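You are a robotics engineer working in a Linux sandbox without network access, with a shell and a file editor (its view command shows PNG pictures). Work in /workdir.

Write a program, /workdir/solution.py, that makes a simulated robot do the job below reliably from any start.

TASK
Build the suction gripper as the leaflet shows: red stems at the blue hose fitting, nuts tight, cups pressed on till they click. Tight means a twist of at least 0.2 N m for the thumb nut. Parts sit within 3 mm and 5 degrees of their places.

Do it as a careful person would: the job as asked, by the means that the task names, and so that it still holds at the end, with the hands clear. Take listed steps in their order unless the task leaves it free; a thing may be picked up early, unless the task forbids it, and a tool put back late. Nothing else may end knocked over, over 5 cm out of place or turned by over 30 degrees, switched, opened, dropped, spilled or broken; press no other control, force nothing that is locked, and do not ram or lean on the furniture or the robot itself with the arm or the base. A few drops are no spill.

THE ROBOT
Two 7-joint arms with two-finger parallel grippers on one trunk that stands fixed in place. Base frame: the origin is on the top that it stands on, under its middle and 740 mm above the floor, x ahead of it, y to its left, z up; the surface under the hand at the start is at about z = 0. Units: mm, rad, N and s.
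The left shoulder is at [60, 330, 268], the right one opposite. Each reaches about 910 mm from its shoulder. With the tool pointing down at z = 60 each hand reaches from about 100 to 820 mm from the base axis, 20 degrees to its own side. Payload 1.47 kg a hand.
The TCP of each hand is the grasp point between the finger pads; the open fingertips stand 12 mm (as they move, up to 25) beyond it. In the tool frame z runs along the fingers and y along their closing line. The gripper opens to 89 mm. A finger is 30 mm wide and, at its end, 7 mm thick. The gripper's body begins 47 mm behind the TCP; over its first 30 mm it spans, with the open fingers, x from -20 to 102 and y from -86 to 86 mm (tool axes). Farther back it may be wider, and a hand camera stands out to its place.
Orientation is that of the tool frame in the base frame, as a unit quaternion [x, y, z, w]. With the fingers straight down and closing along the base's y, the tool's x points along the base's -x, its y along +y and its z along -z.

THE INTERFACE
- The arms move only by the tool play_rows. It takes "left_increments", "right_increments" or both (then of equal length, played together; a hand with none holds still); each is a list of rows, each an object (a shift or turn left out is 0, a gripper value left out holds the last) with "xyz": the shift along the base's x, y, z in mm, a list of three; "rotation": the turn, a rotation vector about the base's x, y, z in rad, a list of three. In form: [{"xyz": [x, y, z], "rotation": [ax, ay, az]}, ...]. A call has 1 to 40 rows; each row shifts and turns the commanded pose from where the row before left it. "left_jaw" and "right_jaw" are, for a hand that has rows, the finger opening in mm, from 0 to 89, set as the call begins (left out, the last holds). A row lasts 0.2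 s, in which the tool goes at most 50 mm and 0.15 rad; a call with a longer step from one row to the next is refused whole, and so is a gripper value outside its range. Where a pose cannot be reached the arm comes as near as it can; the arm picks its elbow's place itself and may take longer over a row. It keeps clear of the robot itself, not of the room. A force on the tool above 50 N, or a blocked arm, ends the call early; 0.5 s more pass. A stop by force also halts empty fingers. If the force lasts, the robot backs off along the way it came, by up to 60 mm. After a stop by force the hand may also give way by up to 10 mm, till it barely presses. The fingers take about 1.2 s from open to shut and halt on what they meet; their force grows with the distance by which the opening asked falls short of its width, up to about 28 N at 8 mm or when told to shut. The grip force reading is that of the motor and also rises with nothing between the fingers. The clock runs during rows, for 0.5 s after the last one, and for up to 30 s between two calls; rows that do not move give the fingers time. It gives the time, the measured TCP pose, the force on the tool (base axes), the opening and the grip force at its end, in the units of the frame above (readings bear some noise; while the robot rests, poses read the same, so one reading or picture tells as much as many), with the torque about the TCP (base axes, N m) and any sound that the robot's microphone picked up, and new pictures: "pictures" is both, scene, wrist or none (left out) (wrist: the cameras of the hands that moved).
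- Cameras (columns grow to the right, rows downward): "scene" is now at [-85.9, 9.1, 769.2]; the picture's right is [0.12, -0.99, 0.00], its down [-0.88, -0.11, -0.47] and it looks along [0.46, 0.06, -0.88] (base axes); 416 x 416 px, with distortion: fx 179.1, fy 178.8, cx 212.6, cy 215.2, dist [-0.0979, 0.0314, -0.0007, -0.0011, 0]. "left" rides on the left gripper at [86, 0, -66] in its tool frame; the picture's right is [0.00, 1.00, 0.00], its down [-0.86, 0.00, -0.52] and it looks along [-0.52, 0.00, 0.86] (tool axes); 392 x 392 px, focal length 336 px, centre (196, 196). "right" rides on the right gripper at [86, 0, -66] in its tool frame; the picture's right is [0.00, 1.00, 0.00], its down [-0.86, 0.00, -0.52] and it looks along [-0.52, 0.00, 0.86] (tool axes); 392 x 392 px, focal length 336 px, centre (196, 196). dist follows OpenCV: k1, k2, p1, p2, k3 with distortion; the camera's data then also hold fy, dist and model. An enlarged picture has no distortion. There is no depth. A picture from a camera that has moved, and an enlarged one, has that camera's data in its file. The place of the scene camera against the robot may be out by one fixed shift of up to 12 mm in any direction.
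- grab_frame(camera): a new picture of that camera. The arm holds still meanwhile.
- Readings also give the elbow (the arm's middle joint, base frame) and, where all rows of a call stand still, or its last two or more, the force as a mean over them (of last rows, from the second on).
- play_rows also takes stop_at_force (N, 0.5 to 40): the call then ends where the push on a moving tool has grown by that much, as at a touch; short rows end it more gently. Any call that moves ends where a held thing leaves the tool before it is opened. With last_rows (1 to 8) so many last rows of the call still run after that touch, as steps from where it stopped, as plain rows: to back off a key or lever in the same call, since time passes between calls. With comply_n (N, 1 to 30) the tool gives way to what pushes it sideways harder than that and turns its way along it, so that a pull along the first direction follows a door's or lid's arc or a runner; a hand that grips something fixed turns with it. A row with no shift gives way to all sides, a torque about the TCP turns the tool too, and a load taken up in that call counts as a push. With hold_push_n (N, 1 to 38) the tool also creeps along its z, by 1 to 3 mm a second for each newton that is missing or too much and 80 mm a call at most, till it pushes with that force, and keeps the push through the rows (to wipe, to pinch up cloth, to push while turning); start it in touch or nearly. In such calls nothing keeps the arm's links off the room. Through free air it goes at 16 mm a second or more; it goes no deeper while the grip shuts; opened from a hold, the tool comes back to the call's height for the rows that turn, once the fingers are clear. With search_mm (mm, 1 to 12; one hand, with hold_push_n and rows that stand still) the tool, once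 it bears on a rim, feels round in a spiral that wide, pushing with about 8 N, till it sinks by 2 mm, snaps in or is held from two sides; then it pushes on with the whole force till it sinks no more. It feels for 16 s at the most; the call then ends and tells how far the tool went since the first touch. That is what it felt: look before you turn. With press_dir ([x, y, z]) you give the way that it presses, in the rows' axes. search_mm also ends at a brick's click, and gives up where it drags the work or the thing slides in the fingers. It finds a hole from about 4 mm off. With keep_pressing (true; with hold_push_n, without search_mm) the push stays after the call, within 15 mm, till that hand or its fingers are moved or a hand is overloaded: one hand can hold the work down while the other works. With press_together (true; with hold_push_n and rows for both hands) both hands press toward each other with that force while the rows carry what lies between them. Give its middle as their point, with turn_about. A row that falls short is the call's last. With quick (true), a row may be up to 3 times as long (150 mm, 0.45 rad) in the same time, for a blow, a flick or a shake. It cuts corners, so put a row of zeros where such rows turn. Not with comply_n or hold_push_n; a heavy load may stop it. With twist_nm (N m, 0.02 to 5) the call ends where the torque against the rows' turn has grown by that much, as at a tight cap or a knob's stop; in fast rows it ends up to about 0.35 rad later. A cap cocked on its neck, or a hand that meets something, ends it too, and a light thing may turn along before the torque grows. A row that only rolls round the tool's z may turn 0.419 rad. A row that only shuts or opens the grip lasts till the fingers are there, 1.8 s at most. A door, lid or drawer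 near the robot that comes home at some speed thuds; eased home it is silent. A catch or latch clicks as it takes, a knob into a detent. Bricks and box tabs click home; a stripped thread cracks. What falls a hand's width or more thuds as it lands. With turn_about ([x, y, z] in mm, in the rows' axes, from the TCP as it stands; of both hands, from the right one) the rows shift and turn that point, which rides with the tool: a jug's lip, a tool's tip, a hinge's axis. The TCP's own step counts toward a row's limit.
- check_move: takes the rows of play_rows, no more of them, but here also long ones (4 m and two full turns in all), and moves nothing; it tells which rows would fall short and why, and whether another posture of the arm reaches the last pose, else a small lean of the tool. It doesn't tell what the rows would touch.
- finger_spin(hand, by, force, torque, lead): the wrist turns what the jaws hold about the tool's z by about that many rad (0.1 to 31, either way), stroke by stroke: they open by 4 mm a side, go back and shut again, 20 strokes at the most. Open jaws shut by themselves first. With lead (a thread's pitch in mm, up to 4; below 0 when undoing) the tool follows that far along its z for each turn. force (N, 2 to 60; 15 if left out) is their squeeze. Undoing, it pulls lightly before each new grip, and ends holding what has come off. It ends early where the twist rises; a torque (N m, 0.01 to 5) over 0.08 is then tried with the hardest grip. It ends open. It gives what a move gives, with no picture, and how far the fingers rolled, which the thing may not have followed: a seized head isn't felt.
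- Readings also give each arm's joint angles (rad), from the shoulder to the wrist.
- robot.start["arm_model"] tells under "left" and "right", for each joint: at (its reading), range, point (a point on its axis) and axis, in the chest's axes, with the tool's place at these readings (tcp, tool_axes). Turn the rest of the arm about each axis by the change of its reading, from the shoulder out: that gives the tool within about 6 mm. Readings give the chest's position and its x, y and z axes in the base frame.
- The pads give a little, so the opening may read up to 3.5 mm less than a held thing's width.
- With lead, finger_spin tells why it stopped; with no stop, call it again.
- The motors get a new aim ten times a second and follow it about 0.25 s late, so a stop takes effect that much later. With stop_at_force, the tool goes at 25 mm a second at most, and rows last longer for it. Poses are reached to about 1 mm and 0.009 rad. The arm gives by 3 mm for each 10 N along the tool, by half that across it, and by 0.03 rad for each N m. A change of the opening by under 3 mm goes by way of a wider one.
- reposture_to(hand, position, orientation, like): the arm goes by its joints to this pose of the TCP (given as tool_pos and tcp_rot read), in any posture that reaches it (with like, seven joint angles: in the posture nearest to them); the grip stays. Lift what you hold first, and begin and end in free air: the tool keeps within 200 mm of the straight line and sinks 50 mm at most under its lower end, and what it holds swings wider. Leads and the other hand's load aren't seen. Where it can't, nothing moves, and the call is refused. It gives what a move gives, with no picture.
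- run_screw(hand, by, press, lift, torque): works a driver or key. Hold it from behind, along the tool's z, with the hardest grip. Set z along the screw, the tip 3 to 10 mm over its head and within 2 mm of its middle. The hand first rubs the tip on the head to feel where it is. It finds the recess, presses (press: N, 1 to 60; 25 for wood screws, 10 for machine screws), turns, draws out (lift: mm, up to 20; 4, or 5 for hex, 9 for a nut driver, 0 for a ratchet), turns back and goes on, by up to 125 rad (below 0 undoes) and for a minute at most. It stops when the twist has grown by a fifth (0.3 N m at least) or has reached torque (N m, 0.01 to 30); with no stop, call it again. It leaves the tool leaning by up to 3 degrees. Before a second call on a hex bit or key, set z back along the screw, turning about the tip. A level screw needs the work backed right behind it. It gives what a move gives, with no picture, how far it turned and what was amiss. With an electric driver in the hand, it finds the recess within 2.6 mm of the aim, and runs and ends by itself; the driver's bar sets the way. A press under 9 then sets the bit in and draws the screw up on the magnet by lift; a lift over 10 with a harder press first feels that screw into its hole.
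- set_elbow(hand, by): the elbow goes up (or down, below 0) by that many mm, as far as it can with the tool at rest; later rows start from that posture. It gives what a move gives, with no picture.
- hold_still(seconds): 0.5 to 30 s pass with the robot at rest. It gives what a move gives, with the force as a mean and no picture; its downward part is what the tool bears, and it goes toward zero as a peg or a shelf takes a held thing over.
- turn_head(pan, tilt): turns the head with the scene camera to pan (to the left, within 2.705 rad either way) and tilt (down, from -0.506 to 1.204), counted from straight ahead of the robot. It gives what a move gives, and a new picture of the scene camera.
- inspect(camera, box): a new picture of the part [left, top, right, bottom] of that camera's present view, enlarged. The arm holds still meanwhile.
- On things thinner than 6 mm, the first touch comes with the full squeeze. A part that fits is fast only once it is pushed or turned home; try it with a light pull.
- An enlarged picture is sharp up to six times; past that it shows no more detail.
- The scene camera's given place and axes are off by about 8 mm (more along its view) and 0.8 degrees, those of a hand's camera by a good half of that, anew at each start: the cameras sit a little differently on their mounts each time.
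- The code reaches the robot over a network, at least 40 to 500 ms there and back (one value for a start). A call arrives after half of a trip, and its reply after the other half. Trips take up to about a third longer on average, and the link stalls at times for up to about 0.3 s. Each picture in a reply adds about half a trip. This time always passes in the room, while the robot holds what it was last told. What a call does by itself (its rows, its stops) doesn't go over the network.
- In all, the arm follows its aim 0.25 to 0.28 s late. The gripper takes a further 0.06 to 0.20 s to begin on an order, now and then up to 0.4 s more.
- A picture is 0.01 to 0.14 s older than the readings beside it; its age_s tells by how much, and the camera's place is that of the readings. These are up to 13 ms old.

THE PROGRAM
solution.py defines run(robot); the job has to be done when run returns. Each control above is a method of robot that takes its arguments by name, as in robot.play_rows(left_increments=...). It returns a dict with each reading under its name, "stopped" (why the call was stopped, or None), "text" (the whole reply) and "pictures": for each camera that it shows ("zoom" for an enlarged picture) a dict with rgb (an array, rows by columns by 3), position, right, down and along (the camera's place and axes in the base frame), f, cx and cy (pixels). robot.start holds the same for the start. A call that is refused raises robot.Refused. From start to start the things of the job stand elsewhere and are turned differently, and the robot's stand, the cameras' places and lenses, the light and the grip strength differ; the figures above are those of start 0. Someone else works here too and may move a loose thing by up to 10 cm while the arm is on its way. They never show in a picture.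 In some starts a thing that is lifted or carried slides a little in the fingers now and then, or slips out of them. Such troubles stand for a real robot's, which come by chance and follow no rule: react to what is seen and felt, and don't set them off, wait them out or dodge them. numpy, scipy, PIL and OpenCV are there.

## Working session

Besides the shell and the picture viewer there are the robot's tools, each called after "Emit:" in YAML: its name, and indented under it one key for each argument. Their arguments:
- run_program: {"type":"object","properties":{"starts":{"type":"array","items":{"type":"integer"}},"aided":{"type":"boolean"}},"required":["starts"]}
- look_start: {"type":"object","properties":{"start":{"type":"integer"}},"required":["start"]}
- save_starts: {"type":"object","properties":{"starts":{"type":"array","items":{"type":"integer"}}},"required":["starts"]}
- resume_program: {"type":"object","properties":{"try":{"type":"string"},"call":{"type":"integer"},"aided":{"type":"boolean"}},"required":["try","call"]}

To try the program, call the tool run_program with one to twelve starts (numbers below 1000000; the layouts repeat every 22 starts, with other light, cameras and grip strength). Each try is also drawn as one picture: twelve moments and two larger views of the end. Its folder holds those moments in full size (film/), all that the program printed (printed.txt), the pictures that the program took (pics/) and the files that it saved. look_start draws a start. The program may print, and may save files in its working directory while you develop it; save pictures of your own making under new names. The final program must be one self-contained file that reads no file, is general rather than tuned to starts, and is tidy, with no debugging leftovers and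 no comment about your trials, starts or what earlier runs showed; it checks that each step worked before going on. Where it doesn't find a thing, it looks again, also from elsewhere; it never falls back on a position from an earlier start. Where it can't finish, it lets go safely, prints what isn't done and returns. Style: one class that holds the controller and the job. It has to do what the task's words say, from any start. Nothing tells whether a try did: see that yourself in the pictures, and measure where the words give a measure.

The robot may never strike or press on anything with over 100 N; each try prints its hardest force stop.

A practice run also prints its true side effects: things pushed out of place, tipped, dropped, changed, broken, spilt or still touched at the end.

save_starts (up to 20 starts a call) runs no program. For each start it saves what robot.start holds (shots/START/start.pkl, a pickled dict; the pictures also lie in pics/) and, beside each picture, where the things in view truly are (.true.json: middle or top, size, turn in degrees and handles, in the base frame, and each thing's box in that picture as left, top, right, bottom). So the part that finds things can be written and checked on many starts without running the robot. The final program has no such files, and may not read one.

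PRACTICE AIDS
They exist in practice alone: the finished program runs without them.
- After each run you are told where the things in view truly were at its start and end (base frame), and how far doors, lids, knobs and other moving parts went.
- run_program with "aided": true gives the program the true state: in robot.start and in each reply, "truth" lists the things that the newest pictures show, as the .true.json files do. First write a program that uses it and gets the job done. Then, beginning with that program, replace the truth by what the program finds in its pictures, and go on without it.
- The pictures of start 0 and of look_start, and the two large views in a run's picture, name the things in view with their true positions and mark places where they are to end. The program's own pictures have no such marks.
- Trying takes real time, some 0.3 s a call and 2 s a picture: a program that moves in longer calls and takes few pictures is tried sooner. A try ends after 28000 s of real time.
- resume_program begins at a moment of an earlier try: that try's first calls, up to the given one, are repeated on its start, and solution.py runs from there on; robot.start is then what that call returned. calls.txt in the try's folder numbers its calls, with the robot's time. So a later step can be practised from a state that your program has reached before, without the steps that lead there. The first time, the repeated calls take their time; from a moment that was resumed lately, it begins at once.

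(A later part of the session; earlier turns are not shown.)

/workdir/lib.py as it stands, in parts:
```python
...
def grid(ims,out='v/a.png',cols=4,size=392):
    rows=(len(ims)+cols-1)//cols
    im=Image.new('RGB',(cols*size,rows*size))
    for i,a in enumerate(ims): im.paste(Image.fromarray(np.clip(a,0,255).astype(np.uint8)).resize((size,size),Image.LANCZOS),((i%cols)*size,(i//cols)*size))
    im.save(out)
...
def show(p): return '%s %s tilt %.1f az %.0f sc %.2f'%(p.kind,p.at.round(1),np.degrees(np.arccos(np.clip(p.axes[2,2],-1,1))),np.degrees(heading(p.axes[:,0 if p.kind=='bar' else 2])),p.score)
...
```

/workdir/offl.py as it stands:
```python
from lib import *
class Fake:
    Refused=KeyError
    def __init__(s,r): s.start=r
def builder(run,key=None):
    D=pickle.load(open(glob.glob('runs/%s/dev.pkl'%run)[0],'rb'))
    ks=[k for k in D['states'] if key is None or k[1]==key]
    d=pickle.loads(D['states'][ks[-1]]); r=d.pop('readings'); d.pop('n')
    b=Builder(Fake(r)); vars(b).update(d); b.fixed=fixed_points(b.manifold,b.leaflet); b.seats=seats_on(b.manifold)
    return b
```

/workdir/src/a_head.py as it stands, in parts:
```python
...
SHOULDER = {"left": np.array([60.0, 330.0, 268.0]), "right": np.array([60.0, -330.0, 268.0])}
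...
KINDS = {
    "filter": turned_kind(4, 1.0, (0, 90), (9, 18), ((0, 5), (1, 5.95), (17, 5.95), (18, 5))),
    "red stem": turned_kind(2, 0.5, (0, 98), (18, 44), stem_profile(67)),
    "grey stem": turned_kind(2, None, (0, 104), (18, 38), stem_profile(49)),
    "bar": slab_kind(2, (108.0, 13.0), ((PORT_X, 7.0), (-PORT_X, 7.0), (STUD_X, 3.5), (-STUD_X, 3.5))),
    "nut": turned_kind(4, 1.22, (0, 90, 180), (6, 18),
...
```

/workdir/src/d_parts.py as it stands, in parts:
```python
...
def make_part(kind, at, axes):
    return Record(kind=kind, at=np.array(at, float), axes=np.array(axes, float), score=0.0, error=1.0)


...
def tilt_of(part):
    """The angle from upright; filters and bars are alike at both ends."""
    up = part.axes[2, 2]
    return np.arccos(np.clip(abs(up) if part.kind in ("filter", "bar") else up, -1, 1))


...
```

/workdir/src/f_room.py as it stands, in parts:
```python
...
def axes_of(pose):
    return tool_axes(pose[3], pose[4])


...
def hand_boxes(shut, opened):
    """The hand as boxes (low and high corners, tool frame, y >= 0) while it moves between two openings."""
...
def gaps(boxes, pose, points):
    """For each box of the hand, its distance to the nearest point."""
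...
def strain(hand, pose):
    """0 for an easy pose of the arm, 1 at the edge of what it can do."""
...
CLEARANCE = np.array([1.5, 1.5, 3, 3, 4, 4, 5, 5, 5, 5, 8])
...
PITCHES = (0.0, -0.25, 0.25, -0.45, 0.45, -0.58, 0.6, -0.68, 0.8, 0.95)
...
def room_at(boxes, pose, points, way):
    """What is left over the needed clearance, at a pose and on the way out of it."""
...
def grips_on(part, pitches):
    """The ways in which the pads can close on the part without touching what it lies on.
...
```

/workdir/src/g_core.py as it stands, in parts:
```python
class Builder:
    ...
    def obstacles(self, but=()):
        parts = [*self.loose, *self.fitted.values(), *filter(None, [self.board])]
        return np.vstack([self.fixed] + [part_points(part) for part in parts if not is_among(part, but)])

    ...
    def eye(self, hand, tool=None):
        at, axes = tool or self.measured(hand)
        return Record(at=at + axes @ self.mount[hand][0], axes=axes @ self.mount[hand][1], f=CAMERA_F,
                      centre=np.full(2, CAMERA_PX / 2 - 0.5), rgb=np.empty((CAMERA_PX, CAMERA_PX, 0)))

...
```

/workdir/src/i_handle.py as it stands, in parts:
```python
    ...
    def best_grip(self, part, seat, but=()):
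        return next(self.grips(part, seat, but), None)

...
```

View /workdir/runs/033_start21/film.png

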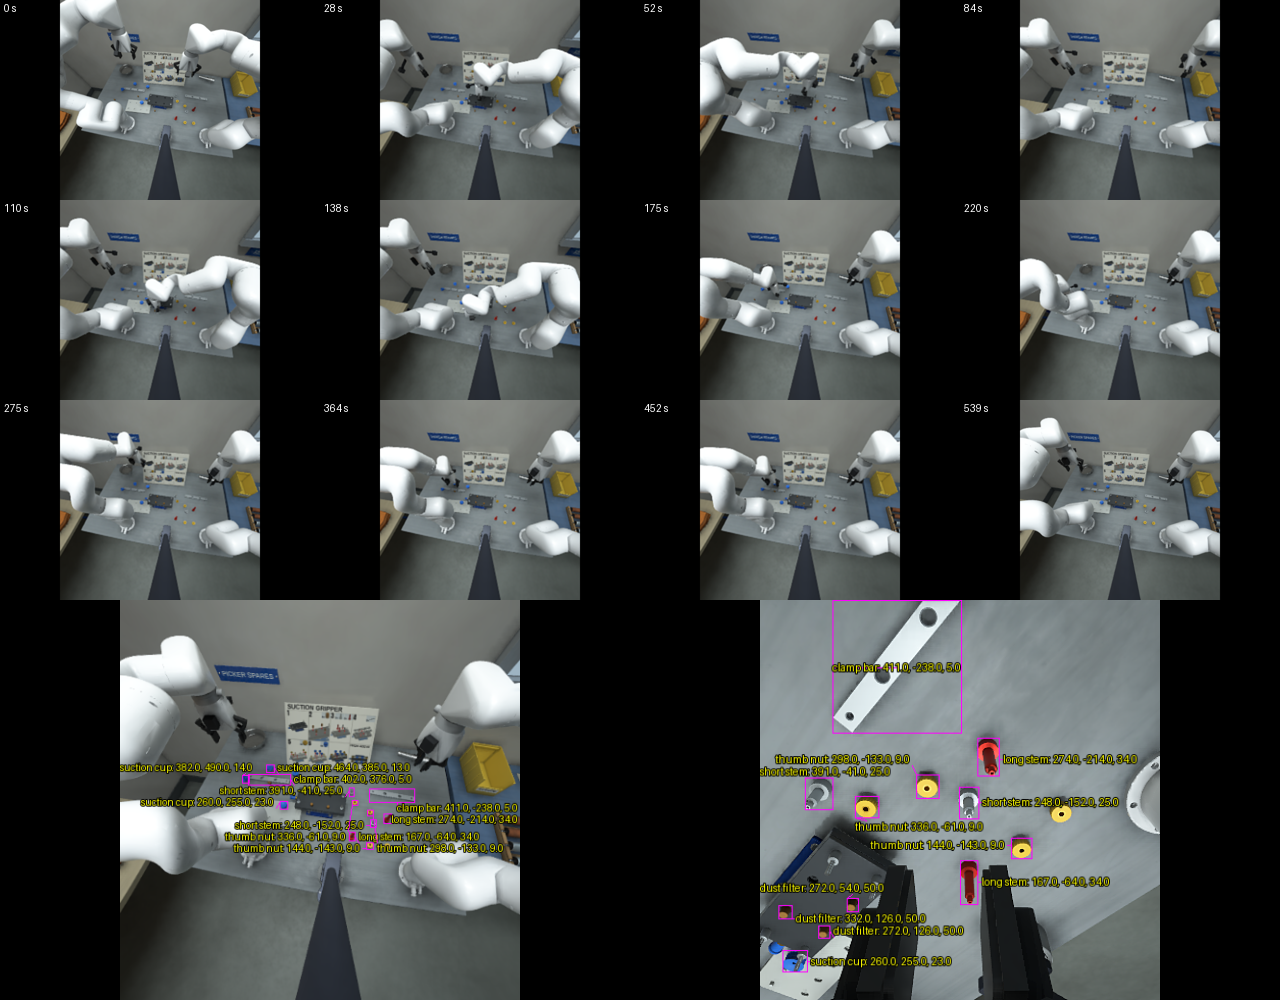

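View /workdir/runs/033_start3110/film.png

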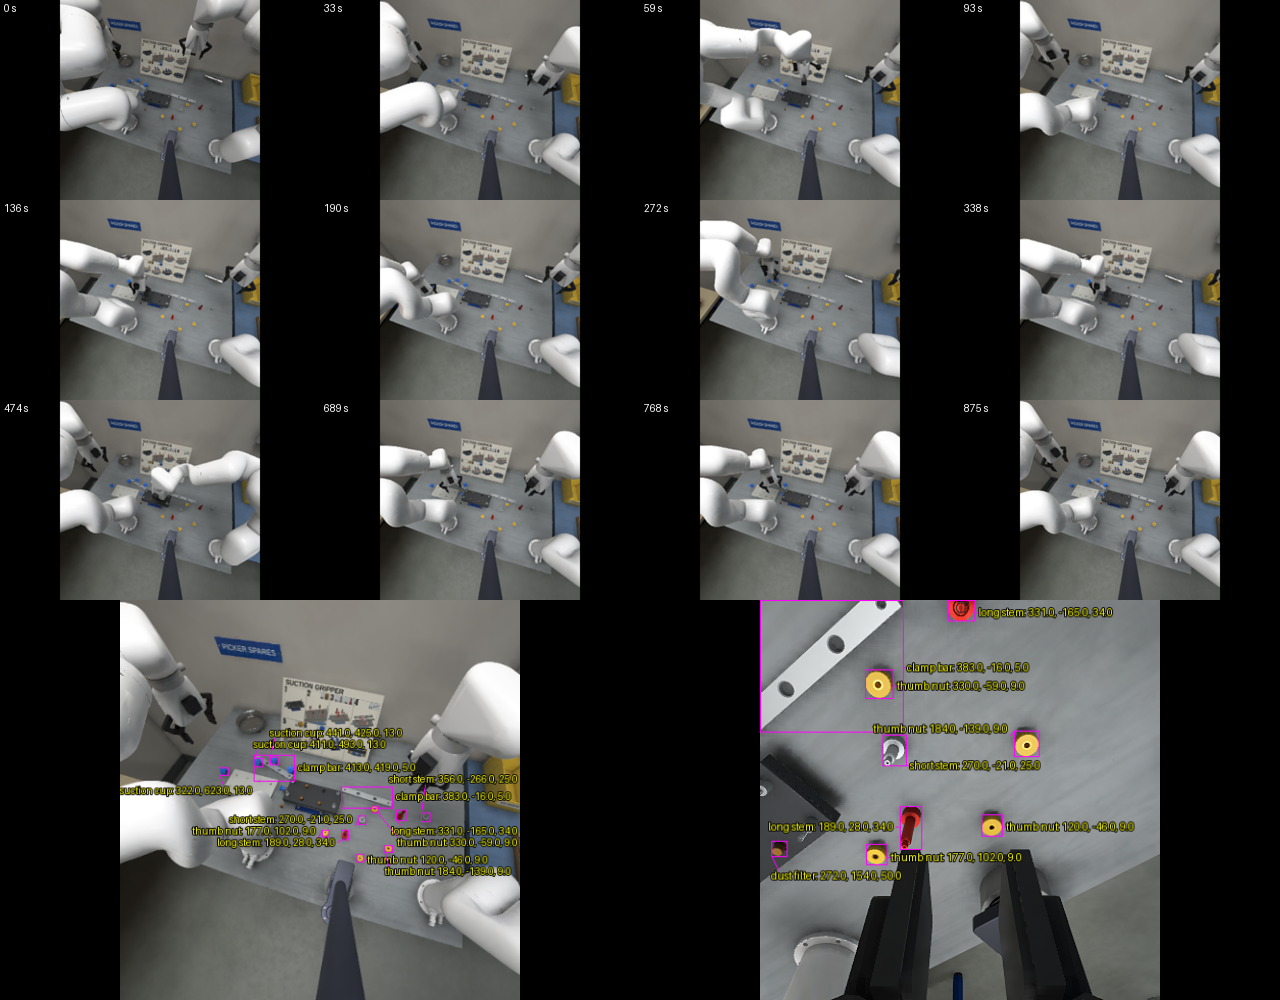

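View /workdir/runs/033_start889/film.png

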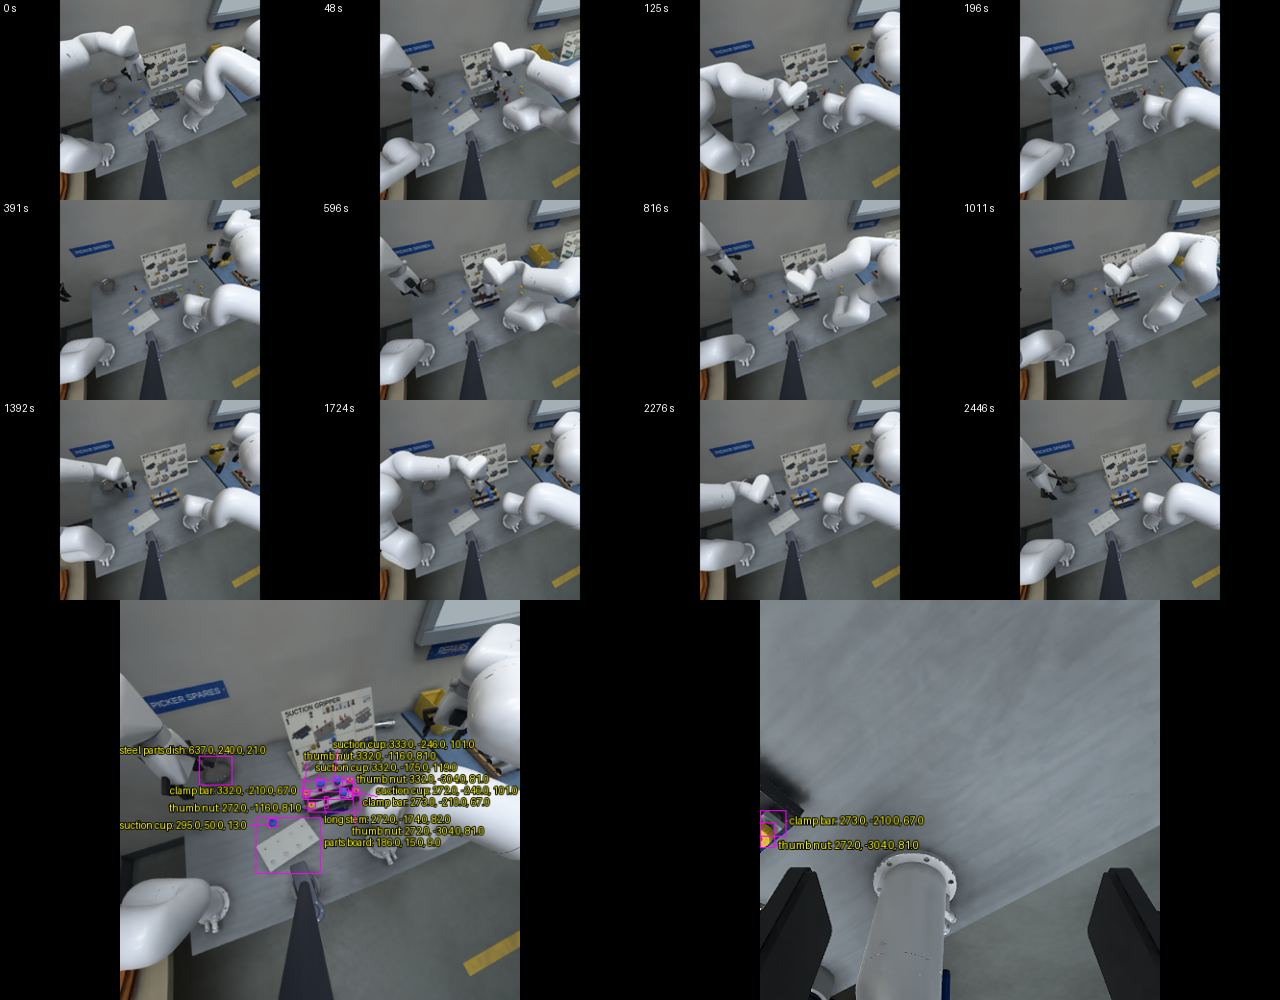

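```bash
cd /workdir && cat lib.py | tail -12; cat > t_f.py <<'E'
from offl import *
def setup(run,man=None):
    b=builder(run); b.loose=[]; b.fitted={}; b.failed_grips=[]; b.balks=Counter()
    return b
def why(b,part,seat):
    t=time.time(); g=b.best_grip(part,seat); print(show(part),'->',g and (g.hand,g.pose,g.jaw,g.direct,round(g.cost,1)),'%.1fs'%(time.time()-t))
    pts=b.obstacles([part]); w=KINDS[part.kind].width; L=[]
    for cost,held,poses in grips_on(part,PITCHES if tilt_of(part)<.2 else np.arange(-6,11)/10):
        for pose in poses:
            e=min((strain(h,pose),h) for h in SHOULDER)
            if e[0]<1.3:
                bx=hand_boxes(w,w+7); G=gaps(bx,pose,pts)-CLEARANCE
                L.append((room_at(bx,pose,pts,-axes_of(pose)[:,2]),e,pose,int(G.argmin())))
    L.sort(key=lambda l:-l[0])
    for l in L[:5]: print('   room %.1f strain %.2f %s'%(l[0],*l[1]),l[2],'box',l[3])
    for l in [l for l in L if l[1][0]<.97][:5]: print('  *room %.1f strain %.2f %s'%(l[0],*l[1]),l[2],'box',l[3])
if __name__=='__main__':
    b=setup('028_start18'); print(b.manifold,b.leaflet,b.board.at)
    p=make_part('filter',[237,306,9],np.eye(3)); b.loose=[p]; why(b,p,b.seats[1])
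E
python t_f.py; grep -l "237\.\|236\.\|238\." runs/*start8/log.txt; grep -h "filter \[23[5-9]" -A6 runs/*start8/log.txt | cut -c1-220 | tail -30
```

```text
        u,v=project(view,p.at)*scale; cv2.putText(im,'%s %.2f'%(p.kind[:3],p.score),(int(u)+10,int(v)-12),0,.4*max(1,scale*.6),(255,0,255))
    return im
def show(p): return '%s %s tilt %.1f az %.0f sc %.2f'%(p.kind,p.at.round(1),np.degrees(np.arccos(np.clip(p.axes[2,2],-1,1))),np.degrees(heading(p.axes[:,0 if p.kind=='bar' else 2])),p.score)
def load(run):
    D=pickle.load(open(glob.glob('runs/%s*/dev.pkl'%run)[0],'rb')); V=[]
    for d in D['views']:
        v=Record(**d); v.rgb=cv2.imdecode(np.frombuffer(d['jpg'],np.uint8),1).astype(np.float32); v.cache={}; v.bench=(D['m'],D['leaflet']); V.append(v)
    return D,V
def label(im,t):
    im=np.ascontiguousarray(np.clip(im,0,255).astype(np.uint8)); cv2.putText(im,t,(4,14),0,.45,(255,255,0),1); return im
def heldof(v):
    return [carried(p,*v.tool) for p in v.held.values() if p] if hasattr(v,'tool') else []
[301.88 189.94   1.57] [538.19 173.03   0.02] [291.6  475.23   5.  ]
filter [237. 306.   9.] tilt 0.0 az 0 sc 0.00 -> None 3.7s
   room 6.7 strain 1.24 left [232.23 323.81  30.97   1.83   0.45] box 0
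   room 6.7 strain 1.24 left [232.23 323.81  30.97   4.97  -0.45] box 0
   room 6.1 strain 1.27 left [229.21 310.5   34.22   2.62   0.  ] box 2
   room 4.8 strain 1.26 left [230.64 312.36  34.22   2.36   0.  ] box 2
   room 4.8 strain 1.26 left [230.64 312.36  34.22   5.5    0.  ] box 2
  *room -0.2 strain 0.78 left [241.77 323.81  30.97   4.45  -0.45] box 0
  *room -0.2 strain 0.78 left [241.77 323.81  30.97   1.31   0.45] box 0
  *room -2.5 strain 0.80 left [240.62 319.52  30.97   4.45  -0.45] box 0
  *room -2.5 strain 0.80 left [240.62 319.52  30.97   1.31   0.45] box 0
  *room -3.0 strain 0.59 left [246.22 321.96  30.97   1.05   0.45] box 2
runs/015_start8/log.txt
```

```bash
cd /workdir && cat > t_m.py <<'E'
from lib import *
import os
fs=[]
for run,ns in (('033_start21',(-1,-2,-45,-46)),('033_start3110',(-1,-2,-3,-50)),('033_start889',(-1,-2,-3,-43))):
    P=sorted(glob.glob('runs/%s/pics/*.png'%run),key=lambda f:int(os.path.basename(f).split('_')[0]))
    fs+=[P[n] for n in ns]
print(fs)
grid([np.array(Image.open(f).convert('RGB')) for f in fs],cols=4,size=360)
E
python t_m.py
```

```text
['runs/033_start21/pics/394_left.png', 'runs/033_start21/pics/391_left.png', 'runs/033_start21/pics/259_left.png', 'runs/033_start21/pics/249_zoom.png', 'runs/033_start3110/pics/473_left.png', 'runs/033_start3110/pics/469_left.png', 'runs/033_start3110/pics/466_left.png', 'runs/033_start3110/pics/291_zoom.png', 'runs/033_start889/pics/1212_left.png', 'runs/033_start889/pics/1209_left.png', 'runs/033_start889/pics/1205_left.png', 'runs/033_start889/pics/1071_zoom.png']
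```

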